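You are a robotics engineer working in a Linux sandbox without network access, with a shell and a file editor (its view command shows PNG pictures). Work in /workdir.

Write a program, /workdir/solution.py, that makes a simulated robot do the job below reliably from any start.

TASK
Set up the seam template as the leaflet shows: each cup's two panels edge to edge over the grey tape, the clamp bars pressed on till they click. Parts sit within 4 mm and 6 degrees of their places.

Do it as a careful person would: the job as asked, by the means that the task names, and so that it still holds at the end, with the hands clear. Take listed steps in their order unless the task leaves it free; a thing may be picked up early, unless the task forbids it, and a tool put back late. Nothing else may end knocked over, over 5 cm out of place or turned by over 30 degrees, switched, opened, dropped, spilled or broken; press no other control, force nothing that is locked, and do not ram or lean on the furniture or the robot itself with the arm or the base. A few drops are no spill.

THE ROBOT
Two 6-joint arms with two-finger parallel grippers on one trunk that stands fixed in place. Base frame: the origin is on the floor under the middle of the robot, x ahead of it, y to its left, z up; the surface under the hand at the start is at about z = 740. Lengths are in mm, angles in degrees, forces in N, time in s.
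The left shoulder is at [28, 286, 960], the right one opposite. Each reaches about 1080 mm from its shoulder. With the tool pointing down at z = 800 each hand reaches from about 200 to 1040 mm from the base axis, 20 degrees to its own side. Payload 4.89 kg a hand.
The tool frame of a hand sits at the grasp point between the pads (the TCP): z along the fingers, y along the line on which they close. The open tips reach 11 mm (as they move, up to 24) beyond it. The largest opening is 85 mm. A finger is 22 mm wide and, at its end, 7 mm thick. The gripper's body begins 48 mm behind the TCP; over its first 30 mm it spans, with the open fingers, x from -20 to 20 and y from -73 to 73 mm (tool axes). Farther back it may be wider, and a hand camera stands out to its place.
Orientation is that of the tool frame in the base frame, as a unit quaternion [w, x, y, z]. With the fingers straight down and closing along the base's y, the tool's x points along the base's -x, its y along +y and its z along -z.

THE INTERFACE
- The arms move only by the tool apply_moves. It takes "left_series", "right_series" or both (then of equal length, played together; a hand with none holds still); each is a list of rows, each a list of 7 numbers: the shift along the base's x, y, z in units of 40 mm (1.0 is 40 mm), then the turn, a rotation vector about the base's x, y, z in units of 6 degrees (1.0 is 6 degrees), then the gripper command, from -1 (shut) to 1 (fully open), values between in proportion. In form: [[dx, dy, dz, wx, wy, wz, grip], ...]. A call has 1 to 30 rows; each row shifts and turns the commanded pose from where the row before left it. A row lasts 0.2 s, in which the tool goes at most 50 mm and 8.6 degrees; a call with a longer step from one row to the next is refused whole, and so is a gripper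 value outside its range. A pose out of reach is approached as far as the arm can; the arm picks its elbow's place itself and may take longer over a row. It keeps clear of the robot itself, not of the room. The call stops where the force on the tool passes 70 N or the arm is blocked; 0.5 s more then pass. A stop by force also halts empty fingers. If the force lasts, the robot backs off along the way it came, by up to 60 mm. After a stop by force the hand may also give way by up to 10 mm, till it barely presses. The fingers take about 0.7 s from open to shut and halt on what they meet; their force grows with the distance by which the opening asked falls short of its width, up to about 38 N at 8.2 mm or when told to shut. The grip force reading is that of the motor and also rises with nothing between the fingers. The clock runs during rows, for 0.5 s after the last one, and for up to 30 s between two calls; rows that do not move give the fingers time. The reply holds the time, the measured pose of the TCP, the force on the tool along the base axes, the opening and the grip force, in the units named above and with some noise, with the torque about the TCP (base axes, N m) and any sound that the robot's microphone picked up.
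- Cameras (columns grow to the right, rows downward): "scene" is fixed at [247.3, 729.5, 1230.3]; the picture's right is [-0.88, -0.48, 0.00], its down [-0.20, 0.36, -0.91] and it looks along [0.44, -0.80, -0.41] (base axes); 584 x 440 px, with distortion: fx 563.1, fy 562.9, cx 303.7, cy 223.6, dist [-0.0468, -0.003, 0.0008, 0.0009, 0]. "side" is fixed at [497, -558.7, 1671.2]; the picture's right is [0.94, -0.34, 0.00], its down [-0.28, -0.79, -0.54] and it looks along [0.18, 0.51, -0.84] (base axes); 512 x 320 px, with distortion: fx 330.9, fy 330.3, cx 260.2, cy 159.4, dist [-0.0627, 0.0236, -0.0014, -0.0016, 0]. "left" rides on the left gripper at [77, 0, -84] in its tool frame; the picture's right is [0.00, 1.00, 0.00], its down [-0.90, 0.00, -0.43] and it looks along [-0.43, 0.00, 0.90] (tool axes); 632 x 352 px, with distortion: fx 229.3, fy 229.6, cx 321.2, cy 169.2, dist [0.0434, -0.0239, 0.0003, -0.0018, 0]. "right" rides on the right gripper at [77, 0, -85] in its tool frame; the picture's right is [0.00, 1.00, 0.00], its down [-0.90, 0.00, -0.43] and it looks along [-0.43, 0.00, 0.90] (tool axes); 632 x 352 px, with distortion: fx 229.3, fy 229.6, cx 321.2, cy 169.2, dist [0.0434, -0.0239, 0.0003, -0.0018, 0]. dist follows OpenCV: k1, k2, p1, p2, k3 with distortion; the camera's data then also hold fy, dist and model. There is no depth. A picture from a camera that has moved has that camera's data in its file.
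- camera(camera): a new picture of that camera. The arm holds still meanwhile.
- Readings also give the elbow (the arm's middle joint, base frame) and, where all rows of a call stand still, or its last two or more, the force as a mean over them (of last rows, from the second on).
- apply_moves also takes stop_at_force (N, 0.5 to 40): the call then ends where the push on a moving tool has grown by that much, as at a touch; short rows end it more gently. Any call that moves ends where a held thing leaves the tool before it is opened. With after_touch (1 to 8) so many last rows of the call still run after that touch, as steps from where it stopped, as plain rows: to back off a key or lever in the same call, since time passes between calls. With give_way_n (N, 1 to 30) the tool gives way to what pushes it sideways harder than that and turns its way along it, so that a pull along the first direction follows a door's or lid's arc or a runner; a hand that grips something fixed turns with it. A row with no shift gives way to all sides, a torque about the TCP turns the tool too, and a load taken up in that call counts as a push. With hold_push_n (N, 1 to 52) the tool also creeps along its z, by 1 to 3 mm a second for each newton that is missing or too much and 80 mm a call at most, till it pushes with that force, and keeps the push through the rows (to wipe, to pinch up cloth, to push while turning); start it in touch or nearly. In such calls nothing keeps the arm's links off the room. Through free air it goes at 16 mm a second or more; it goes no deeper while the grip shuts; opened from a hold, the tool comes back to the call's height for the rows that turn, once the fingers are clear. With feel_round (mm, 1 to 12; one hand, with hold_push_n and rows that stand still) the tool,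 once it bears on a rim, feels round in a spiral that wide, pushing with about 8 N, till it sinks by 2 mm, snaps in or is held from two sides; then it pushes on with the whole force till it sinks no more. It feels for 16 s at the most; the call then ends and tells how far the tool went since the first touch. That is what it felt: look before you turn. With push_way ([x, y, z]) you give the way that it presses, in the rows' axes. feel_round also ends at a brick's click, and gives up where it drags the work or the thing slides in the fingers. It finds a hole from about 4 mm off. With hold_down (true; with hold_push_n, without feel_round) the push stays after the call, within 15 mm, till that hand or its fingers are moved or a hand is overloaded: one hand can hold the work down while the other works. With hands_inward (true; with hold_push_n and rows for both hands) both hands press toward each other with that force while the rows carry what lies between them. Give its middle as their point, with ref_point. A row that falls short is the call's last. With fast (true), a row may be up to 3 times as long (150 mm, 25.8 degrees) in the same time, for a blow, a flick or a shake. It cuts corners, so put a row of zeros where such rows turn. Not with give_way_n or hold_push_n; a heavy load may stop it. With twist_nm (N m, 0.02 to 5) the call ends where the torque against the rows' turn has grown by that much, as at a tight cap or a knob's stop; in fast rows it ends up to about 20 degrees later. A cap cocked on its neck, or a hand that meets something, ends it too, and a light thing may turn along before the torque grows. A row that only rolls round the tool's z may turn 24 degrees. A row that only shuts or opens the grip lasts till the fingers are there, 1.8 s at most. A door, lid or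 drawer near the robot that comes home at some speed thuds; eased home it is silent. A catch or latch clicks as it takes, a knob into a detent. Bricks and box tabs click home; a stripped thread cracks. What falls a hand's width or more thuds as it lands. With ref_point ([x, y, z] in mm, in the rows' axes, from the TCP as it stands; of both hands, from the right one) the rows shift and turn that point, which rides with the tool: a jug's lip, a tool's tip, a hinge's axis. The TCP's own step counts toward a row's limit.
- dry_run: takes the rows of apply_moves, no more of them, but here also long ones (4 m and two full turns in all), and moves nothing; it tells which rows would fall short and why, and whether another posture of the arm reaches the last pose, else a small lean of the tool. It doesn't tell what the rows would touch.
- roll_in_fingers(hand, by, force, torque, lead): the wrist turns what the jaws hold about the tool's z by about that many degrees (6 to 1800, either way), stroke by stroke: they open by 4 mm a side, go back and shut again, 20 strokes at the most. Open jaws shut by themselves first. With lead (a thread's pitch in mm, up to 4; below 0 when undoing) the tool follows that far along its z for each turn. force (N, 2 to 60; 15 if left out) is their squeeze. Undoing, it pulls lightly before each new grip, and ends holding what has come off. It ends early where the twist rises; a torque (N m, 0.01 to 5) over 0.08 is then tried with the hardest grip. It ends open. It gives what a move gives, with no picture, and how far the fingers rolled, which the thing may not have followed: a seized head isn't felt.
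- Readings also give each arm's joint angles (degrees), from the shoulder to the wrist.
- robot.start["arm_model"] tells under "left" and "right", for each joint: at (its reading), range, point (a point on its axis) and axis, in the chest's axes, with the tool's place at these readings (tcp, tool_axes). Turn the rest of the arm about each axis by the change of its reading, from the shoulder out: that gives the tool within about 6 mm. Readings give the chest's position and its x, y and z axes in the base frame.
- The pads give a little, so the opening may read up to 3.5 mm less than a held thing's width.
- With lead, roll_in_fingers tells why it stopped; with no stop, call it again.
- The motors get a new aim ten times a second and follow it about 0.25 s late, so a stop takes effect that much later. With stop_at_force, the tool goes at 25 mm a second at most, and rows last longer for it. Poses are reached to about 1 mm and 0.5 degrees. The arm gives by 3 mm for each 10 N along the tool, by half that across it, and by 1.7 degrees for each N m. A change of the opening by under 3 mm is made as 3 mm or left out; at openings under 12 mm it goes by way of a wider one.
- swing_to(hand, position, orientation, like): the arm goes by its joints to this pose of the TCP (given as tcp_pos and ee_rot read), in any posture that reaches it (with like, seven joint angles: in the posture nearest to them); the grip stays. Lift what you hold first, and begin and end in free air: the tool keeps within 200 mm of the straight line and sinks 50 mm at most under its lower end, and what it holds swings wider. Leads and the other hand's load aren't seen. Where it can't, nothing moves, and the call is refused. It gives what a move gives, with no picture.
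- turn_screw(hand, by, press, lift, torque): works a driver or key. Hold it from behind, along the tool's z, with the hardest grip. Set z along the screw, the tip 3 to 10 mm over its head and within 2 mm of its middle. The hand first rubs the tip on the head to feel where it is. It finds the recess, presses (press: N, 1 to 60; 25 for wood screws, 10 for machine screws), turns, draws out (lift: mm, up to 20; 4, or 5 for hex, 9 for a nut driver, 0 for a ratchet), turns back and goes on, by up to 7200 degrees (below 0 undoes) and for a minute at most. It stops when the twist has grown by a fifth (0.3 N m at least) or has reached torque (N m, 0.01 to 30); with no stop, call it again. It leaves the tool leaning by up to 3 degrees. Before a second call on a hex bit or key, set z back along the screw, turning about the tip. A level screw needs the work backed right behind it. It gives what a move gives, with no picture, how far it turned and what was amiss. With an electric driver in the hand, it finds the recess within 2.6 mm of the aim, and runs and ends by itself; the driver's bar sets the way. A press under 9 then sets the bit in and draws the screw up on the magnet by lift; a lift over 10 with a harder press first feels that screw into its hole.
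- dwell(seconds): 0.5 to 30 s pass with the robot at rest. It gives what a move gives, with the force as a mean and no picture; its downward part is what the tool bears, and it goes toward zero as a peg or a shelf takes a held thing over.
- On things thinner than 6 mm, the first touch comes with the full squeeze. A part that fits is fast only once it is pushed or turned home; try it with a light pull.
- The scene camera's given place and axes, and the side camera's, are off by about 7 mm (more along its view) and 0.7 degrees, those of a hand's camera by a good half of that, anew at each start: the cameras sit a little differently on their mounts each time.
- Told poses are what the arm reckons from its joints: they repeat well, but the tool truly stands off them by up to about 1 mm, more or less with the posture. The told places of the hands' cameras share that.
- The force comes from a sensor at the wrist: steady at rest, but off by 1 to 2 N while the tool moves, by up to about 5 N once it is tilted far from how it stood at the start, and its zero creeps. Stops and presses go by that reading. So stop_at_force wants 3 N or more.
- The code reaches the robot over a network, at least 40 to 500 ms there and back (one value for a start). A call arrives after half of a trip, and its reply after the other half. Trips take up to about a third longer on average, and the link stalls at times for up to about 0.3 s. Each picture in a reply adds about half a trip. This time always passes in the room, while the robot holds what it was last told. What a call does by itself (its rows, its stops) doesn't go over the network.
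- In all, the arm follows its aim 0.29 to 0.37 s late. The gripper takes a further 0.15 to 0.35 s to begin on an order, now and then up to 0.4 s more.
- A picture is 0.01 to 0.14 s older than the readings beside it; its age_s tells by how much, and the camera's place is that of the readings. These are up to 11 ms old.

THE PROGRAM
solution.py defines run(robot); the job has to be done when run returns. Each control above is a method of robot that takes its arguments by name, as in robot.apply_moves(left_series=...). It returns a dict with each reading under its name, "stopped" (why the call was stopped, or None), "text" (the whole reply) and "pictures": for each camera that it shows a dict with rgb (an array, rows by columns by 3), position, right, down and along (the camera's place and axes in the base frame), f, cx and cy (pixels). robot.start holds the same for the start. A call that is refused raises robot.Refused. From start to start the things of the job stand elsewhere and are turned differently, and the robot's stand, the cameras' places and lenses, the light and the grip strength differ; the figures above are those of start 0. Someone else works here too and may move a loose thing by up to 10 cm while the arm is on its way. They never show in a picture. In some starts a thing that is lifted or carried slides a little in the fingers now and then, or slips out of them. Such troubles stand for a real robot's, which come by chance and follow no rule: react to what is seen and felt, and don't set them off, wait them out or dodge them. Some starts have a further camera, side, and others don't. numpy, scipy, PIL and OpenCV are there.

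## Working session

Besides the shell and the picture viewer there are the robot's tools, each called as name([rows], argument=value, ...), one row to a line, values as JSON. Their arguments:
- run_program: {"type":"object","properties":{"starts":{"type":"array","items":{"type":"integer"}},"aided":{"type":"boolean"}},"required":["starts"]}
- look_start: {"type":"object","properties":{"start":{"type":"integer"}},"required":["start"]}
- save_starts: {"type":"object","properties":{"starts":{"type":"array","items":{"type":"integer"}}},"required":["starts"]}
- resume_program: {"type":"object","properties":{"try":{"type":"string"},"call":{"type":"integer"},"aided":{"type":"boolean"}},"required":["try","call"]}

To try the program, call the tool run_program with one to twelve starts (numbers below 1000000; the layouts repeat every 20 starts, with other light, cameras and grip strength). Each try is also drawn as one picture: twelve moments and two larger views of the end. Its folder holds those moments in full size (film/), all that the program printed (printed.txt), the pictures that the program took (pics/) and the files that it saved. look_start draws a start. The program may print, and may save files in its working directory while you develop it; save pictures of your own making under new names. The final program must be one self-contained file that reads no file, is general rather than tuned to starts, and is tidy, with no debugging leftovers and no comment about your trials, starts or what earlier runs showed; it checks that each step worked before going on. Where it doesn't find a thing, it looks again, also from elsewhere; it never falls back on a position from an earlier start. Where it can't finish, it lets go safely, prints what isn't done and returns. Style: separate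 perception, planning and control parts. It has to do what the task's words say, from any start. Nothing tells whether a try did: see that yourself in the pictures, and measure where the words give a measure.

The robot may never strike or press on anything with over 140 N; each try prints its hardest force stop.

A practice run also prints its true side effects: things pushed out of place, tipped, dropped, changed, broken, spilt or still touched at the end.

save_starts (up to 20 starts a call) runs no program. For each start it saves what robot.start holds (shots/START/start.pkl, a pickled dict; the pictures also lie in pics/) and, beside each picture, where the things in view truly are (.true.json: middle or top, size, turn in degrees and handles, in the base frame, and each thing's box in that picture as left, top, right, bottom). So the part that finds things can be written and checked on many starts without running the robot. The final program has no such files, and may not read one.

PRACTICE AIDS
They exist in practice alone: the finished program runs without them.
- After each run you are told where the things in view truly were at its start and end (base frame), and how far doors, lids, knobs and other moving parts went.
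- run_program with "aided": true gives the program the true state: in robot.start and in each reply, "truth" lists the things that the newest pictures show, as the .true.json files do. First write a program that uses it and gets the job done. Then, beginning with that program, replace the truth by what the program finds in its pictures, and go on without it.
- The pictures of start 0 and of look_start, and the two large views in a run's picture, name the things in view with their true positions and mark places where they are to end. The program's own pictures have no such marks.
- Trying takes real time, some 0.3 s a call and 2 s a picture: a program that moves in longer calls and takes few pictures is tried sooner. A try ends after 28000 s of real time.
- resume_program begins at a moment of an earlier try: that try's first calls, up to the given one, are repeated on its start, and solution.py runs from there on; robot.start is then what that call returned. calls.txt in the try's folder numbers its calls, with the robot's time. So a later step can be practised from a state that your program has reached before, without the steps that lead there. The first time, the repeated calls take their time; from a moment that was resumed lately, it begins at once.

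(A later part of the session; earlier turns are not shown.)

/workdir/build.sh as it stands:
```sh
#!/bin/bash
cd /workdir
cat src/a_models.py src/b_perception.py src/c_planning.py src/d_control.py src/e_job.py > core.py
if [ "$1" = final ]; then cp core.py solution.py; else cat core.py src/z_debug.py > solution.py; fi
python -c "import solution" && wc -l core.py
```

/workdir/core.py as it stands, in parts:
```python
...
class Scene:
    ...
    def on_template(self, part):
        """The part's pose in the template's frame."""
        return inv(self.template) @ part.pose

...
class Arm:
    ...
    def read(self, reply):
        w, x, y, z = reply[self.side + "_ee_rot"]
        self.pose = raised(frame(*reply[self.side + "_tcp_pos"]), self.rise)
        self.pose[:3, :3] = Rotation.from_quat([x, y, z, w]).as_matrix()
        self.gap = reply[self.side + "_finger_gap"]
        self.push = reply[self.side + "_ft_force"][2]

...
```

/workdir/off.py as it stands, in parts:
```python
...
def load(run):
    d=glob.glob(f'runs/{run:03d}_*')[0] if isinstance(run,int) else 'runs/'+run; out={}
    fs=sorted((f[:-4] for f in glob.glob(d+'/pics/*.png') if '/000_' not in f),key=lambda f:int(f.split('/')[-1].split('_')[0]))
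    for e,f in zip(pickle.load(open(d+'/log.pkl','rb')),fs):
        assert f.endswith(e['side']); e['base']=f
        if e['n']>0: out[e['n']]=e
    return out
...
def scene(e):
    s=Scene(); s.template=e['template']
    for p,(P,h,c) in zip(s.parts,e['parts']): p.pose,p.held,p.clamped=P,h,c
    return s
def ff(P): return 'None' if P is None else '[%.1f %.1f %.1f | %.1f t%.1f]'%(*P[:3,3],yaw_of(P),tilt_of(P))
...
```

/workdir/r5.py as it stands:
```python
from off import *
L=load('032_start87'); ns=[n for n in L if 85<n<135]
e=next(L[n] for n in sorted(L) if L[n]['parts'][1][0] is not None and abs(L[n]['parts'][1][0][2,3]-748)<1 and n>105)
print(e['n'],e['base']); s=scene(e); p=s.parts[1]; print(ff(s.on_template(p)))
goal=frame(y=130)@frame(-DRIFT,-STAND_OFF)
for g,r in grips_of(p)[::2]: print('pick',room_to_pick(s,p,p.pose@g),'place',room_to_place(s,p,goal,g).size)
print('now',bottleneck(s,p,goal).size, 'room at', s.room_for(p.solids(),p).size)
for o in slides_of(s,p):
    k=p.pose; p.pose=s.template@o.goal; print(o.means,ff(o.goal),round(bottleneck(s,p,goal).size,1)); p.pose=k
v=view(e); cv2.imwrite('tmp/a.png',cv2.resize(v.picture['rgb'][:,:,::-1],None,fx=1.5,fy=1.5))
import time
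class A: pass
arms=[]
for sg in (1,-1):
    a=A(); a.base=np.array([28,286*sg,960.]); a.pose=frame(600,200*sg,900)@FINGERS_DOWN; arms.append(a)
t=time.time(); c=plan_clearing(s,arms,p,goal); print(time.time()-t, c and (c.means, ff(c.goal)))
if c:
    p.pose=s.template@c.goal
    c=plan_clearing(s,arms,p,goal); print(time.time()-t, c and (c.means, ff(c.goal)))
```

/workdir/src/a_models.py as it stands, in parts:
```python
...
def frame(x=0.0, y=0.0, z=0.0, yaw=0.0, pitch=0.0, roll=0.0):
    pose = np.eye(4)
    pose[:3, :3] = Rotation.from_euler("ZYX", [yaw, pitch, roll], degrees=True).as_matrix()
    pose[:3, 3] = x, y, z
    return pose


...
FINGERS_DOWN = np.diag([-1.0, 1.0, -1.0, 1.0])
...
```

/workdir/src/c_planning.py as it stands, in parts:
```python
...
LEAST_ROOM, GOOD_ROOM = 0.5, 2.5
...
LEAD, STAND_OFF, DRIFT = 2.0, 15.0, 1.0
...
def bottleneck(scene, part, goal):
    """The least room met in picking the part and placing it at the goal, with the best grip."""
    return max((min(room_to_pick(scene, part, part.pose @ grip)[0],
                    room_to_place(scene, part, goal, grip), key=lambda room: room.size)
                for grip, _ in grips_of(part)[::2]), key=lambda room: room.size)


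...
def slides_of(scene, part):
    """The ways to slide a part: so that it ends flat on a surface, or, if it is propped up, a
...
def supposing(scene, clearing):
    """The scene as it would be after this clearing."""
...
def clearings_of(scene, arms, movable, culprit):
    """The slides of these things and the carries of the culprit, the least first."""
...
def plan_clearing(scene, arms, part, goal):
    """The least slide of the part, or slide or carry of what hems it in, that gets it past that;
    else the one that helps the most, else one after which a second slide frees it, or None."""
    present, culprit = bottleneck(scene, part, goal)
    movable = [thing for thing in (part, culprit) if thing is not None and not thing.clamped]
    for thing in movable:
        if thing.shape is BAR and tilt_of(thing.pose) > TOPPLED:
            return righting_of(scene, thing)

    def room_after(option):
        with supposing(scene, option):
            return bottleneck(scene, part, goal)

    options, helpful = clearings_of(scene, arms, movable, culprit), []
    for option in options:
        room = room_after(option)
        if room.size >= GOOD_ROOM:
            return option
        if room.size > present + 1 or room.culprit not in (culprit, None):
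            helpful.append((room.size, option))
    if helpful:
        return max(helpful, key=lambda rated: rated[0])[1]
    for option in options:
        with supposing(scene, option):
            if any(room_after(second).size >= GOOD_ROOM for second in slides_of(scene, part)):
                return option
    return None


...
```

View /workdir/tmp/a.png

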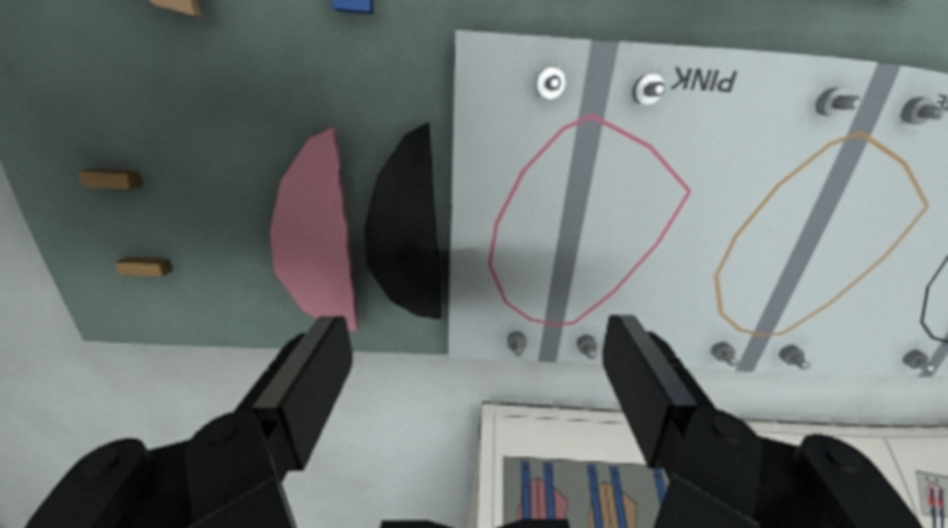

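```bash
cd /workdir && sed -n 60,275p src/a_models.py
```

```text
def tilt_of(pose):
    return np.degrees(np.arccos(np.clip(pose[2, 2], -1, 1)))


def turn_between(first, second):
    return Rotation.from_matrix(second[:3, :3] @ first[:3, :3].T).as_rotvec(degrees=True)


def is_near(first, second, distance, angle):
    return (norm(first[:3, 3] - second[:3, 3]) <= distance
            and norm(turn_between(first, second)) <= angle)


def rectangle(x0, x1, y0, y1):
    return np.array([(x0, y0), (x1, y0), (x1, y1), (x0, y1)], float)


def along_line(start, end, spacing, margin=0.0):
    """Evenly spaced points on a line, keeping a margin from its ends."""
    start, end = np.asarray(start, float), np.asarray(end, float)
    length = norm(end - start)
    count = max(0, round((length - 2 * margin) / spacing))
    distance = margin + (np.arange(count) + 0.5) / count * (length - 2 * margin)
    return start + np.outer(distance / length, end - start)


class Prism:
    """A convex outline (anticlockwise) extruded along z, with sample points on its edges."""

    def __init__(self, outline, bottom, top):
        self.outline = np.asarray(outline, float)
        self.bottom, self.top = bottom, top
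        count = len(self.outline)
        low = np.c_[self.outline, np.full(count, bottom)]
        high = np.c_[self.outline, np.full(count, top)]
        self.corners = np.vstack([low, high])
        sides = np.cross(np.roll(low, -1, 0) - low, (0, 0, 1))
        self.normals = np.vstack([sides / norm(sides, axis=1)[:, None], (0, 0, -1), (0, 0, 1)])
        self.offsets = np.r_[(self.normals[:count] * low).sum(1), -bottom, top]
        points, tangents, faces = [], [], []
        for i in range(count):
            j = (i + 1) % count
            for start, end, pair in ((low[i], low[j], (i, count)),
                                     (high[i], high[j], (i, count + 1)),
                                     (low[j], high[j], (i, j))):
                length = norm(end - start)
                line = along_line(start, end, 1.5 if 12 < length < 20 else 2.5, min(1, length / 4))
                points.append(line)
                tangents += [(end - start) / norm(end - start)] * len(line)
                faces += [pair] * len(line)
        self.points = np.vstack(points)
        self.tangents, self.faces = np.array(tangents), np.array(faces)

    def distance(self, points):
        """How far the points lie outside (below 0: inside)."""
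        return (points @ self.normals.T - self.offsets).max(-1)

    def plan_distance(self, points):
        """The same, as seen from above."""
        return (points @ self.normals[:-2].T - self.offsets[:-2]).max(-1)

    def entry(self, eye, points, margin=0.0):
        """Where the rays from the eye enter: 0 at the eye, 1 at the points, inf for a miss."""
        slope = (points - eye) @ self.normals.T
        slope[np.abs(slope) < 1e-9] = 1e-9
        cut = (self.offsets + margin - self.normals @ eye) / slope
        first = np.where(slope < 0, cut, -np.inf).max(-1)
        last = np.where(slope > 0, cut, np.inf).min(-1)
        return np.where((first < last) & (last > 0), first, np.inf)

    def rim(self, eye):
        """The edge points that bound the prism as seen from the eye: places, tangents, outward."""
        facing = self.normals @ eye > self.offsets
        on_rim = facing[self.faces[:, 0]] != facing[self.faces[:, 1]]
        outward = self.normals[self.faces[on_rim]].sum(1)
        return self.points[on_rim], self.tangents[on_rim], outward


def corners_of(solids):
    """The corners of solids, each given as a prism and its pose."""
    return np.vstack([carry(pose, prism.corners) for prism, pose in solids])


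def box_round(solid):
    corners = corners_of([solid])
    return corners.min(0), corners.max(0)


def clearance(first, second):
    """The distance between two solids (below 0: they overlap)."""
    (prism, pose), (other, other_pose) = first, second
    between = inv(other_pose) @ pose
    return min(other.distance(carry(between, prism.points)).min(),
               prism.distance(carry(inv(between), other.points)).min())


# ======================================================================================
# The shapes of the things
# ======================================================================================

TABLE_HEIGHT, PLATE_HEIGHT = 740.0, 756.0

# The template's frame lies in the middle of its top face: x along the seams, away from the
# printed names, y toward the black cup. The cups are listed in the leaflet's order.
PLATE = Prism(rectangle(-90, 90, -195, 195), -16.0, 0.0)
BOARD = Prism(rectangle(-225, 95, -430, 430), -16.0, -8.0)
CUPS = {"black": 130.0, "beige": 0.0, "pink": -130.0}
TAPE_HALF_WIDTH = 6.0
PRINT_HALF_WIDTH = 0.8
PRINTED_CUP = Prism([(59.9, 0.0), (57.8, 12.3), (34.6, 31.4), (2.5, 48.6), (-27.0, 57.1),
                     (-47.5, 31.1), (-59.9, 0.0), (-53.5, -12.4), (-32.8, -29.1), (-4.4, -40.4),
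                     (20.5, -42.6), (45.4, -31.0), (56.5, -15.5)], -0.1, 0.0)
PIN_ALONG, PIN_ACROSS, PIN_SHOULDER, PIN_HEIGHT = 72.0, 22.0, 5.0, 14.0
PIN = Prism([(6.5 * np.cos(a), 6.5 * np.sin(a)) for a in np.arange(8) * np.pi / 4], 0, PIN_HEIGHT)
SEATS = [(colour, frame(0, cup + y, PIN_SHOULDER))
         for colour, cup in CUPS.items() for y in (PIN_ACROSS, -PIN_ACROSS)]
RISER = Prism(rectangle(-4, 4, -12, 12), BOARD.top, PLATE.top)
FIXTURES = (
    [(PLATE, np.eye(4)), (BOARD, np.eye(4))]
    + [(PIN, frame(x, seat[1, 3])) for _, seat in SEATS for x in (-PIN_ALONG, PIN_ALONG)]
    + [(RISER, frame(x + offset, side * y)) for x, y in ((10, 267), (10, 367), (-145, 317))
       for side in (1, -1) for offset in (-25, 25)])

# A panel's frame lies on its underside, in the middle of its straight edge; a bar's in the
# middle of its underside, x along it. The fingers close along y, over `width`, with their tips
# at height `tip` and about one of the `grips` (x, y).
Shape = namedtuple("Shape", "name prisms width tip grips")
WIDE = Shape("wide panel",
             [Prism([(58, 0), (56, 12), (33, 30), (2, 47), (-26, 55), (-46, 30), (-58, 0)], 0, 5)],
             54.6, 0.0, [(-22, 27.3), (-30, 27.3)])
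SLIM = Shape("slim panel",
             [Prism([(-58, 0), (-52, -12), (-31, -28), (-4, -39), (20, -41), (44, -30), (55, -15),
                     (58, 0)], 0, 5)],
             41.0, 0.0, [(12, -20.5), (24, -20.5), (0, -20.2)])
BAR = Shape("clamp bar",
            [Prism(rectangle(-83, 83, -8, 8), 0, 5),
             Prism(rectangle(-44.5, 44.5, -5.4, 5.4), 5, 18.4)],
            12.0, 9.5, [(0, 0), (-12, 0), (12, 0)])
ON_ITS_SIDE = frame(z=7.85, roll=101)
TOPPLED = 55.0

# What the task allows, what counts as edge to edge, and the share of these that is aimed at.
ALLOWED_SHIFT, ALLOWED_TURN, ALLOWED_SEAM = 4.0, 6.0, 1.6
AIM = 0.65

FINGERS_DOWN = np.diag([-1.0, 1.0, -1.0, 1.0])
FINGER_WIDTH, FINGER_THICKNESS, PAD_LENGTH, FULL_OPENING = 22.0, 7.0, 38.0, 85.0


def tip_reach(gap):
    """How far the fingertips stand beyond the TCP at this opening."""
    return np.interp(gap, [0, 12, 25, 41, 55, 70, 85], [24.0, 24.3, 23.9, 22.3, 19.9, 16.2, 10.7])


@lru_cache(maxsize=None)
def finger_solids(gap):
    """The pads, their links and the palm at this opening, as (prism, pose in the tool frame)."""
    pad, tip = gap / 2, float(tip_reach(gap))
    root = tip - PAD_LENGTH
    sections = [
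        ([(pad, root), (pad + 12, root), (pad + FINGER_THICKNESS, tip), (pad, tip)], 11.0),
        ([(pad + 1, root - 12), (pad + 26, root - 22), (pad + 26, root - 4), (pad + 12, root + 14),
          (pad + 1, root)], 14.0),
        ([(7, -60), (58, -60), (pad + 24, root - 14), (pad + 4, root - 8)], 17.0),
        (rectangle(0, 30, -90, -63), 37.0)]
    across = np.array([[0, 0, 1, 0], [1, 0, 0, 0], [0, 1, 0, 0], [0, 0, 0, 1]], float)
    prisms = [Prism(cv2.convexHull(np.float32(outline))[:, 0], -half, half)
              for outline, half in sections]
    return [(prism, frame(yaw=turn) @ across) for prism in prisms for turn in (0, 180)]


def fingers_at(tool, gap):
    return [(prism, tool @ place) for prism, place in finger_solids(round(gap))]


class Part:
    """A loose part and what is known of it. Its pose is None while it is not found; `checked`
    tells that the pose comes from a close look meant for it, `dropped` that it lies where it
    fell; `setbacks` counts the tries to move it that went wrong, and `stuck` lists the headings
    in which it would not slide."""

    def __init__(self, shape, colour):
        self.shape, self.colour = shape, colour
        self.pose = self.last_pose = None
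        self.held = self.clamped = self.checked = self.dropped = False
        self.setbacks, self.stuck = 0, []

    def __str__(self):
        return self.shape.name if self.shape is BAR else f"{self.colour} {self.shape.name}"

    def lose(self):
        self.pose, self.last_pose = None, self.pose
        self.held = self.clamped = self.checked = False

    def solids(self, pose=None):
        return [(prism, self.pose if pose is None else pose) for prism in self.shape.prisms]

    def corners(self, pose=None):
        return corners_of(self.solids(pose))

    def middle(self, pose=None):
        return self.corners(pose).mean(0)

    def top(self):
        prism = self.shape.prisms[-1]
        return carry(self.pose, (*prism.outline.mean(0), prism.top))

    def resting(self, level, yaw, attitude, eye, middle):
        """Its pose on a level surface, with its middle on the line from the eye to a point."""
        pose = frame(z=level, yaw=yaw) @ attitude
        own, sight = self.middle(pose), middle - eye
        return frame(*(eye + sight * (own[2] - eye[2]) / sight[2] - own)) @ pose
```

```bash
cd /workdir && cat > r6.py <<'EOF'
from off import *
L=load('032_start87'); e=L[106]; s=scene(e); p=s.parts[1]
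goal=frame(y=130)@frame(-DRIFT,-STAND_OFF)
class A: pass
arms=[]
for sg in (1,-1):
    a=A(); a.base=np.array([28,286*sg,960.]); a.pose=frame(600,200*sg,900)@FINGERS_DOWN; arms.append(a)
present,culprit=bottleneck(s,p,goal); print(present,culprit, ff(s.on_template(culprit)), ff(s.template))
for q in s.parts: print(q, ff(None if q.pose is None else s.on_template(q)))
for o in clearings_of(s,arms,[p,culprit],culprit):
    if o.part is p and o.means!='drag': continue
    with supposing(s,o):
        r=bottleneck(s,p,goal)
        best=[]
        for sec in slides_of(s,p):
            with supposing(s,sec): best.append((round(bottleneck(s,p,goal).size,1),sec.means,ff(sec.goal)))
        print(o.part,o.means,ff(o.goal),round(r.size,1),r.culprit,max(best,default=None))
EOF
python r6.py
```

```text
-1.8032881393957467 pink slim panel [9.2 -249.5 -0.0 | -0.1 t0.0] [733.8 55.1 756.0 | 0.2 t0.0]
black wide panel [-1.4 127.0 -0.0 | -0.3 t0.0]
black slim panel [4.6 -203.5 -8.0 | 3.4 t0.0]
beige wide panel [11.8 343.6 -0.0 | -0.2 t0.0]
beige slim panel [-145.5 -299.0 -0.0 | -0.2 t0.0]
pink wide panel [-143.5 293.8 -0.0 | -0.1 t0.0]
pink slim panel [9.2 -249.5 -0.0 | -0.1 t0.0]
clamp bar [-119.8 -80.6 -8.0 | 92.2 t0.0]
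clamp bar [-152.9 190.6 -8.0 | 95.5 t0.0]
clamp bar [-163.1 -104.1 -8.0 | 90.1 t0.0]
clamp bar [-212.4 125.5 -8.0 | 82.5 t0.0]
clamp bar [-240.8 -56.0 -16.0 | 86.1 t0.0]
clamp bar [-176.8 -238.3 -8.0 | -0.7 t0.0]
black slim panel drag [4.6 -211.5 -8.0 | 3.4 t0.0] -1.8 pink slim panel (np.float64(1.8), 'push', '[64.6 -211.5 -8.0 | 3.4 t0.0]')
black slim panel drag [-1.1 -209.2 -8.0 | 3.4 t0.0] -1.8 pink slim panel (1.5, 'push', '[58.9 -209.2 -8.0 | 3.4 t0.0]')
black slim panel drag [10.2 -209.2 -8.0 | 3.4 t0.0] -1.8 pink slim panel (np.float64(1.8), 'push', '[70.2 -209.2 -8.0 | 3.4 t0.0]')
black slim panel drag [-6.0 -214.1 -8.0 | 3.4 t0.0] -1.8 pink slim panel (np.float64(1.7), 'push', '[54.0 -214.1 -8.0 | 3.4 t0.0]')
black slim panel drag [15.2 -214.1 -8.0 | 3.4 t0.0] -1.8 pink slim panel (np.float64(1.7), 'push', '[55.2 -214.1 -8.0 | 3.4 t0.0]')
pink slim panel push [9.2 -289.5 -8.0 | -0.1 t0.0] -1.4 None (np.float64(1.8), 'drag', '[-6.0 -214.1 -8.0 | 3.4 t0.0]')
pink slim panel carry [0.0 -78.0 0.0 | 0.0 t0.0] -1.4 None (np.float64(1.8), 'drag', '[-6.0 -214.1 -8.0 | 3.4 t0.0]')
pink slim panel carry [0.0 -65.0 0.0 | 0.0 t0.0] -1.4 None (np.float64(1.8), 'drag', '[-6.0 -214.1 -8.0 | 3.4 t0.0]')
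pink slim panel carry [0.0 -52.0 0.0 | 0.0 t0.0] -1.4 None (np.float64(1.8), 'drag', '[-6.0 -214.1 -8.0 | 3.4 t0.0]')
pink slim panel carry [-40.0 -350.0 -8.0 | -90.0 t0.0] -1.4 None (np.float64(1.8), 'drag', '[-6.0 -214.1 -8.0 | 3.4 t0.0]')
pink slim panel carry [0.0 -130.0 0.0 | 90.0 t0.0] -1.4 None (np.float64(1.8), 'drag', '[-6.0 -214.1 -8.0 | 3.4 t0.0]')
pink slim panel carry [0.0 -130.0 0.0 | -90.0 t0.0] -1.4 None (np.float64(1.8), 'drag', '[-6.0 -214.1 -8.0 | 3.4 t0.0]')
pink slim panel carry [0.0 -117.0 0.0 | 90.0 t0.0] -1.4 None (np.float64(1.8), 'drag', '[-6.0 -214.1 -8.0 | 3.4 t0.0]')
pink slim panel carry [0.0 -117.0 0.0 | -90.0 t0.0] -1.4 None (np.float64(1.8), 'drag', '[-6.0 -214.1 -8.0 | 3.4 t0.0]')
pink slim panel carry [0.0 -104.0 0.0 | 90.0 t0.0] -1.4 None (np.float64(1.8), 'drag', '[-6.0 -214.1 -8.0 | 3.4 t0.0]')
pink slim panel carry [0.0 -104.0 0.0 | -90.0 t0.0] -1.4 None (np.float64(1.8), 'drag', '[-6.0 -214.1 -8.0 | 3.4 t0.0]')
pink slim panel carry [0.0 -91.0 0.0 | 90.0 t0.0] -1.4 None (np.float64(1.8), 'drag', '[-6.0 -214.1 -8.0 | 3.4 t0.0]')
pink slim panel carry [0.0 -91.0 0.0 | -90.0 t0.0] -1.4 None (np.float64(1.8), 'drag', '[-6.0 -214.1 -8.0 | 3.4 t0.0]')
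pink slim panel push [9.2 -309.5 -8.0 | -0.1 t0.0] -1.4 None (np.float64(1.8), 'drag', '[-6.0 -214.1 -8.0 | 3.4 t0.0]')
pink slim panel push [51.6 -291.9 -8.0 | -0.1 t0.0] -1.4 None (np.float64(1.8), 'drag', '[-6.0 -214.1 -8.0 | 3.4 t0.0]')
pink slim panel push [9.2 -159.5 0.0 | -0.1 t0.0] -2.9 pink slim panel (1.5, 'drag', '[-6.0 -214.1 -8.0 | 3.4 t0.0]')
pink slim panel push [-80.8 -249.5 -8.0 | -0.1 t0.0] -1.4 None (np.float64(1.8), 'drag', '[-6.0 -214.1 -8.0 | 3.4 t0.0]')
pink slim panel push [72.8 -313.1 -8.0 | -0.1 t0.0] -1.4 None (np.float64(1.8), 'drag', '[-6.0 -214.1 -8.0 | 3.4 t0.0]')
pink slim panel push [9.2 -129.5 0.0 | -0.1 t0.0] -1.4 None (np.float64(1.8), 'drag', '[-6.0 -214.1 -8.0 | 3.4 t0.0]')
pink slim panel push [-110.8 -249.5 -8.0 | -0.1 t0.0] -1.4 None (np.float64(1.8), 'drag', '[-6.0 -214.1 -8.0 | 3.4 t0.0]')
```

```bash
cd /workdir && python - <<'EOF'
p='src/c_planning.py'
s=open(p).read()
old='''    for option in options:
        with supposing(scene, option):
            if any(room_after(second).size >= GOOD_ROOM for second in slides_of(scene, part)):
                return option
    return None
'''
new='''    enough = max(present + 1, LEAST_ROOM)
    for option in options:
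        with supposing(scene, option):
            if any(room_after(second).size > enough for second in slides_of(scene, part)):
                return option
    return None
'''
assert old in s
open(p,'w').write(s.replace(old,new))
EOF
./build.sh && python r5.py | tail -2; cat src/z_debug.py
```

```text
1949 core.py
5.292740821838379 ('drag', '[4.6 -211.5 -8.0 | 3.4 t0.0]')
7.560812473297119 ('push', '[64.6 -211.5 -8.0 | 3.4 t0.0]')


# ---- debug ----
import pickle as _pk, time as _time, copy as _copy, traceback as _tb
_L=[]; _state={'n':0,'truth':None,'t':0,'job':None}
def _f(P): return 'None' if P is None else '[%.1f %.1f %.1f | %.1f t%.1f]'%(*P[:3,3],yaw_of(P),tilt_of(P))
class _R:
    def __init__(s,r): s.r=r; s.start=r.start; s.Refused=r.Refused
    def apply_moves(s,**k):
        o=s.r.apply_moves(**k); _state['n']+=1; _state['t']=o['t']; h='left' if 'left_series' in k else 'right'
        if o.get('truth'): _state['truth']=o['truth']
        print('  #%d %.0fs %s n%d g%s'%(_state['n'],o['t'],h[0],len(k[h+'_series']),k.get('stop_at_force','-')),o[h+'_tcp_pos'],'F',o[h+'_ft_force'],'gap',o[h+'_finger_gap'],o.get('heard',''),'TOUCH' if 'changed by as much' in (o['stopped'] or '') else (o['stopped'] or '')[:200],['FEEL '+l for l in o['text'].splitlines() if 'first touch' in l] if 'feel_round' in k else '')
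        return o
    def camera(s,**k):
        o=s.r.camera(**k); _state['n']+=1
        if o.get('truth'): _state['truth']=o['truth']
        return o
def _err(p,pose=None):
    pose=p.pose if pose is None else pose
    if not _state['truth'] or pose is None: return ''
    o=p.shape.prisms[0].outline; c=carry(pose,[*((o.min(0)+o.max(0))/2),9.5 if p.shape is BAR else 2.5])
    T=[t for t in _state['truth'] if t['name'].split()[0]==p.shape.name.split()[0]]
    if not T: return ''
    t=min(T,key=lambda t:norm(c-t['centre']))
    return 'err %s yaw %.1f tilt %s'%(np.round(c-t['centre'],1),(yaw_of(pose)-t['yaw']-90+90)%180-90,t['tilt'])
_view=Arm.view
def _v(self):
    if len(_L)>260: raise KeyError('picture cap')
    v=_view(self); v.n=_state['n']; j=_state['job']
    _L.append(dict(n=v.n,side=self.side,gap=v.gap,rise=self.rise,cam=_copy.deepcopy(vars(self.camera)),template=j.scene.template,truth=_state['truth'],hold=self.hold,
        parts=[(p.pose,p.held,p.clamped) for p in j.scene.parts]))
    print('  #%d picture %s'%(v.n,self.side)); return v
Arm.view=_v
_upd=Scene.update
def _u(self,view):
    t0=_time.process_time(); old=[None if p.pose is None else p.pose.copy() for p in self.parts]; _upd(self,view)
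    print('    update %.1fs template'%(_time.process_time()-t0),_f(self.template))
    for i,(p,o) in enumerate(zip(self.parts,old)):
        if (o is None)!=(p.pose is None) or (o is not None and not is_near(o,p.pose,2,2)): print('      *',i,p,_f(o),'->',_f(p.pose),_err(p))
Scene.update=_u
_loc=Scene.locate
def _l(self,views,part,guess):
    f=_loc(self,views,part,guess)
    if part.pose is not None: print('    locate',part,len(views),_f(f.pose),'on T',_f(inv(self.template)@f.pose),'sup %.2f/%d'%(f.support,f.count),_err(part,f.pose))
    return f
Scene.locate=_l
_lh=Scene.locate_held
def _h(self,view,part):
    P=_lh(self,view,part)
    print('    held',part,None if P is None else ('change %s %s'%(np.round((inv(part.pose)@P)[:3,3],1),np.round(turn_between(part.pose,P),1)),_err(part,P)))
    return P
Scene.locate_held=_h
_fm=fit_mount
def fit_mount(fits,h):
    r=_fm(fits,h); print('    mount',np.round(r[0][:3,3],1),np.round(turn_between(np.eye(4),r[0]),2),_f(r[1]),'err %.2f'%r[2],[(round(f.support,2),int(f.count)) for f in fits],np.round(fits[0].edges[0].view.camera.white)); return r
def _wrap(name):
    g=getattr(Job,name)
    def w(self,*a,**k):
        if name!='find' or a[0].pose is None: print('>',name,*[_f(x) if isinstance(x,np.ndarray) else getattr(x,'side',str(x)[:30]) for x in a[:2] if not isinstance(x,Plan)])
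        return g(self,*a,**k)
    setattr(Job,name,w)
for _n in('fetch','set_down','recover','clamp','push_seam_shut','inspect','calibrate','clear_way','slide','examine','review','find','put_away'): _wrap(_n)
TEST=[]
_th=Arm.thread
def _t(self,seated):
    o=TEST.pop(0) if TEST else (0,0); print('> thread',o,_f(seated)); return _th(self,frame(*o)@seated)
Arm.thread=_t
_dr=Job.slide
def _g(self,part,goal,means,spot):
    a=self.scene.on_template(part)
    try: _dr(self,part,goal,means,spot)
    finally: print('  DRAG',means,part,_f(a),'goal',_f(goal),'got',_f(None if part.pose is None else self.scene.on_template(part)))
Job.slide=_g
DROPS=6; _rng=[None]
_lu=Job.line_up
def _d(self,plan):
    arm=plan.arm
    if _rng[0] is None: _rng[0]=np.random.default_rng(int(self.robot.start['pictures']['left']['rgb'].sum())+SEED)
    if _state.get('drops',0)<DROPS and _rng[0].random()<(0.3 if arm.part.shape is BAR else 0.5) and norm((self.target(plan)-arm.pose)[:2,3])>30:
        _state['drops']=_state.get('drops',0)+1; u=_rng[0].random()
        a,b=numbers_of(arm.pose),numbers_of(arm.above(self.target(plan),clear_height(self.scene)))
        if HARD and arm.part.shape is BAR: u=0.55+0.45*u
        elif HARD:
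            y0,y1=self.scene.on_template(arm.part)[1,3],plan.goal[1,3]; want=np.sign(y0)*(180+40*u)
            if abs(y0)>235 and 0<(want-y0)/(y1-y0)<1: u=(want-y0)/(y1-y0)
        self.go(arm,frame(*(a+u*(b-a)))@FINGERS_DOWN)
        print('  DROP',arm.part,'share %.2f'%u,'at',_f(inv(self.scene.template)@arm.part.pose))
        o=arm.opening; arm.set_opening(arm.gap+12); arm.set_opening(o)
    return _lu(self,plan)
Job.line_up=_d; SEED=2; HARD=1
_init=Job.__init__
def _i(self,r): _init(self,r); _state['job']=self
Job.__init__=_i
_run=run
RESUME=None
def _resume(R):
    import base64; S=_pk.loads(base64.b64decode(RESUME)); r=R.r
    if S['pre']:
        a=S['pre']; o=r.apply_moves(**{a+'_series':[[0,0,0,0,0,0,2*22/85-1]]*3}); print('PRE',o.get('heard'))
    st=dict(r.dwell(seconds=0.5)); st.update(S['start']); st['pictures']={a:r.camera(camera=a)['pictures'][a] for a in('left','right')}; R.start=st
    _L.extend([dict(n=-1,side='left'),dict(n=-2,side='right')])
    def ready(self):
        for a in self.arms: vars(a.camera).update(S['cam'][a.side]); a.correct_heights(S['rise'][a.side]); a.opening=a.gap
        self.scene.template=S['template']; self.active=min(self.arms,key=lambda a:a.pose[2,3])
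        for p,(P,h,c) in zip(self.scene.parts,S['parts']):
            p.pose,p.clamped=P,c
            if h: p.lose(); p.dropped=True
        self.recover()
    Job.get_ready=ready
def run(robot):
    import sys,io
    buf=io.StringIO(); out=sys.stdout; sys.stdout=buf; t0=_time.time()
    R=_R(robot)
    try:
        if RESUME: _resume(R)
        _run(R)
    except Exception: _tb.print_exc(file=buf)
    finally:
        sc=_state['job'].scene
        if sc.template is not None:
            print('FINAL',[(c,np.round(offset_in_cup(sc,w),1).tolist(),np.round(offset_in_cup(sc,s),1).tolist()) for c,(w,s) in sc.pairs.items()])
        sys.stdout=out; open('trace.txt','w').write(buf.getvalue()); _pk.dump(_L,open('log.pkl','wb'))
        said=Counter(line[:100] for line in buf.getvalue().splitlines() if (not line.startswith((' ','>')) or 'File' in line) and not line.startswith('FINAL') and not (line.startswith('Trying') and 'left the fingers' in line))
        for line,n in said.items(): print(n,line)
        print('drops',_state.get('drops',0))
        print('calls',_state['n'],'pictures',len(_L),'robot s',_state['t'],'real s',round(_time.time()-t0),'cpu',round(_time.process_time()))
```

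run_program(starts=[87,92,93,94], aided=true)

```text
start 87: the program ran to its end; ended at 978 s after 488 calls; force stops 0; side effects: none; picture: runs/033_start87/film.png
truly, at the start (base frame, mm): wide cup panel middle [745.0, 325.0, 758.0], turned -90.0 degrees; slim cup panel middle [745.0, -315.0, 758.0], turned -90.0 degrees; wide cup panel middle [745.0, 425.0, 758.0], turned -90.0 degrees; slim cup panel middle [590.0, -265.0, 758.0], turned -90.0 degrees; wide cup panel middle [590.0, 375.0, 758.0], turned -90.0 degrees; slim cup panel middle [745.0, -215.0, 758.0], turned -90.0 degrees; clamp bar middle [613.0, -25.0, 757.0], turned 2.0 degrees; clamp bar middle [493.0, -1.0, 749.0], turned 176.0 degrees; clamp bar middle [580.0, 244.0, 757.0], turned -174.0 degrees; clamp bar middle [570.0, -50.0, 757.0], turned 0.0 degrees; clamp bar middle [521.0, 179.0, 757.0], turned 173.0 degrees; clamp bar middle [558.0, -183.0, 757.0], turned 90.0 degrees; seam template board middle [670.0, 55.0, 748.0], turned -90.0 degrees; seam template middle [735.0, 55.0, 759.0], turned -90.0 degrees; seam template leaflet middle [979.0, 93.0, 873.0], turned -92.0 degrees
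truly, at the end (base frame, mm): wide cup panel middle [735.0, 213.0, 758.0], turned -89.0 degrees; slim cup panel middle [735.0, 165.0, 758.0], turned -89.0 degrees; wide cup panel middle [735.0, 82.0, 758.0], turned -89.0 degrees; slim cup panel middle [736.0, 34.0, 758.0], turned -89.0 degrees; wide cup panel middle [736.0, -47.0, 758.0], turned -90.0 degrees; slim cup panel middle [735.0, -95.0, 758.0], turned -90.0 degrees; clamp bar middle [735.0, 33.0, 771.0], turned 90.0 degrees; clamp bar middle [735.0, 163.0, 771.0], turned 90.0 degrees; clamp bar middle [735.0, 207.0, 771.0], turned -90.0 degrees; clamp bar middle [735.0, 77.0, 771.0], turned 90.0 degrees; clamp bar middle [735.0, -97.0, 771.0], turned -90.0 degrees; clamp bar middle [735.0, -53.0, 771.0], turned 90.0 degrees; seam template board middle [670.0, 55.0, 748.0], turned -90.0 degrees
1 The template is set up.
drops 6
calls 488 pictures 100 robot s 978.0 real s 677 cpu 70

start 92: the program ran to its end; ended at 905 s after 455 calls; force stops 0; side effects: none; picture: runs/033_start92/film.png
truly, at the start (base frame, mm): wide cup panel middle [695.0, 275.0, 758.0], turned -90.0 degrees; slim cup panel middle [695.0, -365.0, 758.0], turned -90.0 degrees; wide cup panel middle [695.0, 375.0, 758.0], turned -90.0 degrees; slim cup panel middle [540.0, -315.0, 758.0], turned -90.0 degrees; wide cup panel middle [540.0, 325.0, 758.0], turned -90.0 degrees; slim cup panel middle [695.0, -265.0, 758.0], turned -90.0 degrees; clamp bar middle [506.0, 265.0, 757.0], turned 93.0 degrees; clamp bar middle [562.0, -100.0, 757.0], turned 0.0 degrees; clamp bar middle [544.0, 144.0, 757.0], turned -162.0 degrees; clamp bar middle [520.0, -100.0, 757.0], turned 0.0 degrees; clamp bar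 middle [478.0, 110.0, 757.0], turned 0.0 degrees; clamp bar middle [478.0, -100.0, 757.0], turned 0.0 degrees; seam template board middle [620.0, 5.0, 748.0], turned -90.0 degrees; seam template middle [685.0, 5.0, 759.0], turned -90.0 degrees
truly, at the end (base frame, mm): wide cup panel middle [685.0, 162.0, 758.0], turned -90.0 degrees; slim cup panel middle [686.0, 115.0, 758.0], turned -90.0 degrees; wide cup panel middle [686.0, 33.0, 758.0], turned -90.0 degrees; slim cup panel middle [685.0, -15.0, 758.0], turned -90.0 degrees; wide cup panel middle [686.0, -98.0, 758.0], turned -90.0 degrees; slim cup panel middle [686.0, -146.0, 758.0], turned -90.0 degrees; clamp bar middle [685.0, 157.0, 771.0], turned 90.0 degrees; clamp bar middle [685.0, -147.0, 771.0], turned -90.0 degrees; clamp bar middle [685.0, 27.0, 771.0], turned -90.0 degrees; clamp bar middle [685.0, -103.0, 771.0], turned 90.0 degrees; clamp bar middle [685.0, 113.0, 771.0], turned 90.0 degrees; clamp bar middle [685.0, -17.0, 771.0], turned 90.0 degrees
1 Trying again: the fingers did not close on the black wide panel.
1 Trying again: the clamp bar isn't seen in the fingers.
1 The template is set up.
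drops 6
calls 455 pictures 92 robot s 904.9 real s 614 cpu 58

start 93: the program ran to its end; ended at 1188 s after 598 calls; force stops 0; side effects: none; picture: runs/033_start93/film.png
truly, at the start (base frame, mm): wide cup panel middle [795.0, 275.0, 758.0], turned -90.0 degrees; slim cup panel middle [795.0, -365.0, 758.0], turned -90.0 degrees; wide cup panel middle [795.0, 375.0, 758.0], turned -90.0 degrees; slim cup panel middle [640.0, -315.0, 758.0], turned -90.0 degrees; wide cup panel middle [640.0, 325.0, 758.0], turned -90.0 degrees; slim cup panel middle [795.0, -265.0, 758.0], turned -90.0 degrees; clamp bar middle [662.0, 110.0, 757.0], turned 0.0 degrees; clamp bar middle [662.0, -100.0, 757.0], turned 0.0 degrees; clamp bar middle [620.0, 110.0, 757.0], turned 0.0 degrees; clamp bar middle [620.0, -100.0, 757.0], turned 0.0 degrees; clamp bar middle [578.0, 110.0, 757.0], turned 0.0 degrees; clamp bar middle [578.0, -100.0, 757.0], turned 0.0 degrees; seam template board middle [720.0, 5.0, 748.0], turned -90.0 degrees; seam template middle [785.0, 5.0, 759.0], turned -90.0 degrees
truly, at the end (base frame, mm): wide cup panel middle [783.0, 163.0, 758.0], turned -89.0 degrees; slim cup panel middle [785.0, 116.0, 758.0], turned -89.0 degrees; wide cup panel middle [786.0, 32.0, 758.0], turned -90.0 degrees; slim cup panel middle [785.0, -15.0, 758.0], turned -90.0 degrees; wide cup panel middle [785.0, -97.0, 758.0], turned -89.0 degrees; slim cup panel middle [785.0, -144.0, 758.0], turned -89.0 degrees; clamp bar middle [786.0, -146.0, 771.0], turned 90.0 degrees; clamp bar middle [786.0, -102.0, 771.0], turned -90.0 degrees; clamp bar middle [785.0, 114.0, 771.0], turned 90.0 degrees; clamp bar middle [785.0, -16.0, 771.0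], turned -90.0 degrees; clamp bar middle [785.0, 158.0, 771.0], turned 91.0 degrees; clamp bar middle [785.0, 28.0, 771.0], turned 90.0 degrees
1 Trying again: the fingers did not close on the black slim panel.
1 Trying again: the black slim panel can't be got at.
1 Trying again: the fingers met something on the way to the black slim panel.
1 The template is set up.
drops 6
calls 598 pictures 125 robot s 1188.2 real s 835 cpu 81

start 94: the program ran to its end; ended at 724 s after 367 calls; force stops 0; side effects: none; picture: runs/033_start94/film.png
truly, at the start (base frame, mm): wide cup panel middle [795.0, 375.0, 758.0], turned -90.0 degrees; slim cup panel middle [795.0, -265.0, 758.0], turned -90.0 degrees; wide cup panel middle [795.0, 475.0, 758.0], turned -90.0 degrees; slim cup panel middle [640.0, -215.0, 758.0], turned -90.0 degrees; wide cup panel middle [640.0, 425.0, 758.0], turned -90.0 degrees; slim cup panel middle [795.0, -165.0, 758.0], turned -90.0 degrees; clamp bar middle [662.0, 210.0, 757.0], turned 0.0 degrees; clamp bar middle [662.0, 0.0, 757.0], turned 0.0 degrees; clamp bar middle [620.0, 210.0, 757.0], turned 0.0 degrees; clamp bar middle [620.0, 0.0, 757.0], turned 0.0 degrees; clamp bar middle [566.0, 284.0, 757.0], turned 173.0 degrees; clamp bar middle [545.0, -47.0, 754.0], turned 12.0 degrees; seam template board middle [720.0, 105.0, 748.0], turned -90.0 degrees; seam template middle [785.0, 105.0, 759.0], turned -90.0 degrees
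truly, at the end (base frame, mm): wide cup panel middle [785.0, 263.0, 758.0], turned -90.0 degrees; slim cup panel middle [786.0, 215.0, 758.0], turned -90.0 degrees; wide cup panel middle [785.0, 133.0, 758.0], turned -90.0 degrees; slim cup panel middle [785.0, 85.0, 758.0], turned -90.0 degrees; wide cup panel middle [786.0, 3.0, 758.0], turned -90.0 degrees; slim cup panel middle [786.0, -45.0, 758.0], turned -90.0 degrees; clamp bar middle [785.0, 127.0, 771.0], turned 90.0 degrees; clamp bar middle [785.0, -47.0, 771.0], turned -90.0 degrees; clamp bar middle [785.0, 213.0, 771.0], turned 90.0 degrees; clamp bar middle [785.0, -3.0, 771.0], turned 90.0 degrees; clamp bar middle [785.0, 257.0, 771.0], turned 90.0 degrees; clamp bar middle [785.0, 83.0, 771.0], turned 90.0 degrees; seam template board middle [720.0, 105.0, 748.0], turned -90.0 degrees
1 The template is set up.
drops 4
calls 367 pictures 68 robot s 724.1 real s 502 cpu 51
```

```bash
cd /workdir && for r in 87 92 93; do echo "== $r"; grep -E "DROP|DRAG|Trying|> clear_way" runs/033_start$r/trace.txt | cut -c1-190; done
```

```text
== 87
  DROP black wide panel share 0.23 at [7.0 216.2 26.7 | 0.1 t0.3]
Trying again: the black wide panel has left the fingers.
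  DROP pink wide panel share 0.20 at [-117.2 209.6 27.1 | -0.3 t0.4]
Trying again: the pink wide panel has left the fingers.
  DROP clamp bar share 0.59 at [-87.3 140.9 26.6 | 33.8 t0.3]
Trying again: the clamp bar has left the fingers.
> clear_way clamp bar [-115.0 140.0 -8.0 | 90.0 t0.0]
> clear_way clamp bar [-115.0 140.0 -8.0 | 90.0 t0.0]
  DRAG drag clamp bar [-82.8 134.2 11.9 | 41.0 t98.9] goal [-90.9 143.1 -5.7 | 41.0 t0.0] got [-81.2 132.4 11.2 | 37.0 t89.6]
> clear_way clamp bar [-115.0 140.0 -8.0 | 90.0 t0.0]
  DRAG drag clamp bar [-81.2 132.4 11.2 | 37.0 t89.6] goal [-88.4 141.9 -4.7 | 37.0 t0.0] got [-74.6 129.2 3.4 | 54.1 t4.7]
  DROP clamp bar share 0.58 at [-47.4 121.6 31.0 | 142.4 t0.1]
Trying again: the clamp bar has left the fingers.
  DROP clamp bar share 0.59 at [-72.9 -85.8 30.9 | -0.0 t0.2]
Trying again: the clamp bar has left the fingers.
  DROP clamp bar share 0.59 at [-107.0 -180.5 30.5 | 1.0 t0.1]
Trying again: the clamp bar has left the fingers.
== 92
  DROP black wide panel share 0.51 at [4.4 184.3 27.8 | 0.1 t0.3]
Trying again: the black wide panel has left the fingers.
Trying again: the fingers did not close on the black wide panel.
> clear_way black wide panel [0.0 128.0 0.0 | 0.0 t0.0]
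> clear_way black wide panel [0.0 128.0 0.0 | 0.0 t0.0]
  DRAG push black wide panel [4.1 186.8 1.8 | 0.2 t10.1] goal [4.1 178.8 3.2 | 0.2 t10.1] got [5.0 179.5 4.4 | 4.1 t13.3]
  DROP black wide panel share 0.22 at [4.3 167.3 35.7 | 3.3 t10.1]
Trying again: the black wide panel has left the fingers.
  DROP black wide panel share 0.49 at [1.7 148.1 26.1 | 1.5 t0.0]
Trying again: the black wide panel has left the fingers.
  DROP black slim panel share 0.29 at [5.2 -215.4 26.8 | -0.1 t0.3]
Trying again: the black slim panel has left the fingers.
  DROP black slim panel share 0.55 at [1.6 -36.0 26.8 | 0.4 t9.3]
Trying again: the black slim panel has left the fingers.
  DROP beige slim panel share 0.36 at [-94.0 -197.0 26.0 | 0.3 t0.1]
Trying again: the beige slim panel has left the fingers.
> clear_way beige slim panel [-1.0 -15.0 0.0 | 0.0 t0.0]
> clear_way beige slim panel [-1.0 -15.0 0.0 | 0.0 t0.0]
  DRAG drag beige slim panel [-93.4 -199.8 -8.0 | 2.1 t0.0] goal [-93.4 -214.8 -8.0 | 2.1 t0.0] got [-92.8 -212.4 -8.0 | 1.7 t0.0]
Trying again: the clamp bar isn't seen in the fingers.
== 93
  DROP black slim panel share 0.34 at [4.6 -190.1 26.7 | -0.2 t0.1]
Trying again: the black slim panel has left the fingers.
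Trying again: the fingers did not close on the black slim panel.
> clear_way black slim panel [-1.0 115.0 0.0 | 0.0 t0.0]
> clear_way black slim panel [-1.0 115.0 0.0 | 0.0 t0.0]
  DRAG drag black slim panel [5.9 -191.1 0.4 | 0.6 t14.2] goal [5.9 -176.1 4.2 | 0.6 t14.2] got [7.4 -187.6 1.7 | 0.5 t15.7]
> clear_way black slim panel [-1.0 115.0 0.0 | 0.0 t0.0]
  DRAG drag black slim panel [7.4 -187.6 1.7 | 0.5 t15.7] goal [1.7 -182.0 3.4 | 0.5 t15.7] got [3.7 -184.4 3.2 | 0.5 t17.4]
> clear_way black slim panel [-1.0 115.0 0.0 | 0.0 t0.0]
  DRAG drag black slim panel [3.7 -184.4 3.2 | 0.5 t17.4] goal [-2.0 -178.7 5.1 | 0.5 t17.4] got [1.8 -182.4 2.9 | 0.5 t18.2]
> clear_way black slim panel [-1.0 115.0 0.0 | 0.0 t0.0]
  DRAG drag black slim panel [1.8 -182.4 2.9 | 0.5 t18.2] goal [7.4 -176.7 4.8 | 0.5 t18.2] got [1.9 -182.4 3.8 | 0.5 t18.6]
> clear_way black slim panel [-1.0 115.0 0.0 | 0.0 t0.0]
  DRAG push black slim panel [1.9 -182.4 3.8 | 0.5 t18.6] goal [1.9 -302.4 -8.0 | 0.5 t0.0] got [1.8 -190.1 0.4 | -0.1 t11.3]
Trying again: the black slim panel can't be got at.
Trying again: the fingers met something on the way to the black slim panel.
> clear_way black slim panel [-1.0 115.0 0.0 | 0.0 t0.0]
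> clear_way black slim panel [-1.0 115.0 0.0 | 0.0 t0.0]
  DRAG push black slim panel [1.8 -190.2 0.5 | -0.8 t14.1] goal [19.5 -207.9 -8.0 | -0.8 t0.0] got [1.1 -198.9 -8.0 | -1.8 t0.0]
> clear_way black slim panel [-1.0 115.0 0.0 | 0.0 t0.0]
  DRAG push black slim panel [1.1 -198.9 -8.0 | -1.8 t0.0] goal [-118.9 -198.9 -8.0 | -1.8 t0.0] got [-117.1 -194.7 -8.0 | -1.1 t0.0]
> clear_way black slim panel [-1.0 115.0 0.0 | 0.0 t0.0]
> clear_way black slim panel [-1.0 115.0 0.0 | 0.0 t0.0]
  DRAG drag black slim panel [-118.1 -194.7 -8.0 | -1.2 t0.0] goal [-128.7 -205.3 -8.0 | -1.2 t0.0] got [-127.1 -205.1 -8.0 | -1.0 t0.0]
  DROP black slim panel share 0.71 at [-37.2 23.3 26.5 | -0.2 t0.1]
Trying again: the black slim panel has left the fingers.
  DROP black slim panel share 0.83 at [-7.1 99.6 27.7 | 0.3 t2.5]
Trying again: the black slim panel has left the fingers.
  DROP beige wide panel share 0.43 at [5.4 194.7 27.9 | -0.1 t0.3]
Trying again: the beige wide panel has left the fingers.
> clear_way beige wide panel [0.0 -2.0 0.0 | 0.0 t0.0]
> clear_way beige wide panel [0.0 -2.0 0.0 | 0.0 t0.0]
  DRAG push beige wide panel [5.1 196.1 -8.0 | 0.6 t0.0] goal [-114.9 196.1 -8.0 | 0.6 t0.0] got [-111.4 195.2 -8.0 | 0.1 t0.0]
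> clear_way beige wide panel [0.0 -2.0 0.0 | 0.0 t0.0]
> clear_way beige wide panel [0.0 -2.0 0.0 | 0.0 t0.0]
  DRAG drag beige wide panel [-111.6 195.5 -8.0 | 0.2 t0.0] goal [-111.6 203.5 -8.0 | 0.2 t0.0] got [-110.9 201.6 -8.0 | -0.0 t0.0]
  DROP beige wide panel share 0.97 at [-3.1 3.9 26.2 | -0.0 t0.4]
Trying again: the beige wide panel has left the fingers.
  DROP beige slim panel share 0.40 at [-88.9 -187.4 27.0 | -0.1 t0.3]
Trying again: the beige slim panel has left the fingers.
```

```bash
cd /workdir && cat resume.py; grep -nE "DROP|Trying|picture" runs/032_start87/trace.txt | sed -n 18,34p | cut -c1-150; sed -n '100,110p' runs/032_start87/calls.txt | cut -c1-150; grep -n "#92 \|#93 \|#94 \|#95 " runs/033_start92/trace.txt | head -2; grep -n -B14 "isn't seen in the fingers" runs/033_start92/trace.txt | cut -c1-200
```

```text
# resume.py RUN CALL [DROPS] [pre-side]: builds solution.py that goes on from the state logged at/before that call
import sys,pickle,base64,os
run,call=sys.argv[1],int(sys.argv[2]); L=[e for e in pickle.load(open('runs/%s/log.pkl'%run,'rb')) if e['n']>0]
e=[e for e in L if e['n']<=call][-1]; st=pickle.load(open('shots/0/start.pkl','rb'))
last={x['side']:x for x in L}
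S=dict(start={k:st[k] for k in('arm_model','chest position')},cam={a:last[a]['cam'] for a in last},rise={a:last[a]['rise'] for a in last},template=e['template'],parts=e['parts'],pre=sys.argv[4] if len(sys.argv)>4 else None)
os.system('./build.sh'); s=open('solution.py').read().replace('RESUME=None','RESUME=%r'%base64.b64encode(pickle.dumps(S)))
s=s.replace('DROPS=7','DROPS=%s'%(sys.argv[3] if len(sys.argv)>3 else 0)); open('solution.py','w').write(s); print('state of picture',e['n'])
113:  #66 picture left
119:  #68 picture left
128:  #75 picture left
139:  #82 picture left
147:  #86 picture right
154:  #88 picture right
158:  #90 picture right
162:Trying again: there is no way to take the black slim panel to its place.
166:  #94 picture right
172:  #98 picture left
180:  #102 picture right
187:  #104 picture right
191:  #106 picture right
195:Trying again: there is no way to take the black slim panel to its place.
199:  #110 picture right
205:  #114 picture left
213:  #118 picture right
100 228.9 s apply_moves
101 231.9 s apply_moves
102 232.0 s camera
103 234.3 s apply_moves
104 234.4 s camera
105 236.5 s apply_moves
106 236.6 s camera
107 238.6 s apply_moves
108 241.7 s apply_moves
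109 243.5 s apply_moves
110 243.7 s camera
158:  #92 picture left
161:  #93 208s l n5 g- [685.1, 90.6, 850.5] F [0.0, -0.1, 0.2] gap 84.8   
658-> examine clamp bar
659-  #394 781s r n5 g- [686.6, -17.4, 811.1] F [-0.9, 1.0, 0.0] gap 22.0   
660-  #395 785s r n16 g- [520.1, -101.9, 827.8] F [-0.5, 0.6, 0.3] gap 28.1   
661-  #396 picture right
662-    update 0.1s template [684.3 3.8 756.0 | -0.1 t0.0]
663-    locate clamp bar 1 [519.2 -101.3 748.0 | 89.9 t0.0] on T [-165.0 -105.3 -8.0 | 90.0 t0.0] sup 1.00/62 err [-0.8 -1.3  0.5] yaw -0.1 tilt 0
664-  #397 787s r n4 g- [518.9, -101.3, 817.4] F [-0.5, 0.6, 0.4] gap 28.1   
665-  #398 789s r n8 g6.0 [519.1, -101.2, 786.4] F [-0.9, 0.9, 0.9] gap 28.1   
666-  #399 791s r n6 g3.5 [519.2, -101.6, 782.8] F [-1.8, 0.4, 1.3] gap 28.1   
667-  #400 793s r n3 g- [519.2, -101.7, 782.8] F [-1.7, 0.5, 0.5] gap 12.1   
668-  #401 796s r n9 g6.0 [518.8, -101.4, 821.7] F [-1.9, 0.4, -0.4] gap 12.1   
669-  #402 800s r n16 g- [684.2, -104.0, 821.8] F [-1.1, 0.1, 0.4] gap 12.1   
670-  #403 picture right
671-    held clamp bar None
672:Trying again: the clamp bar isn't seen in the fingers.
```

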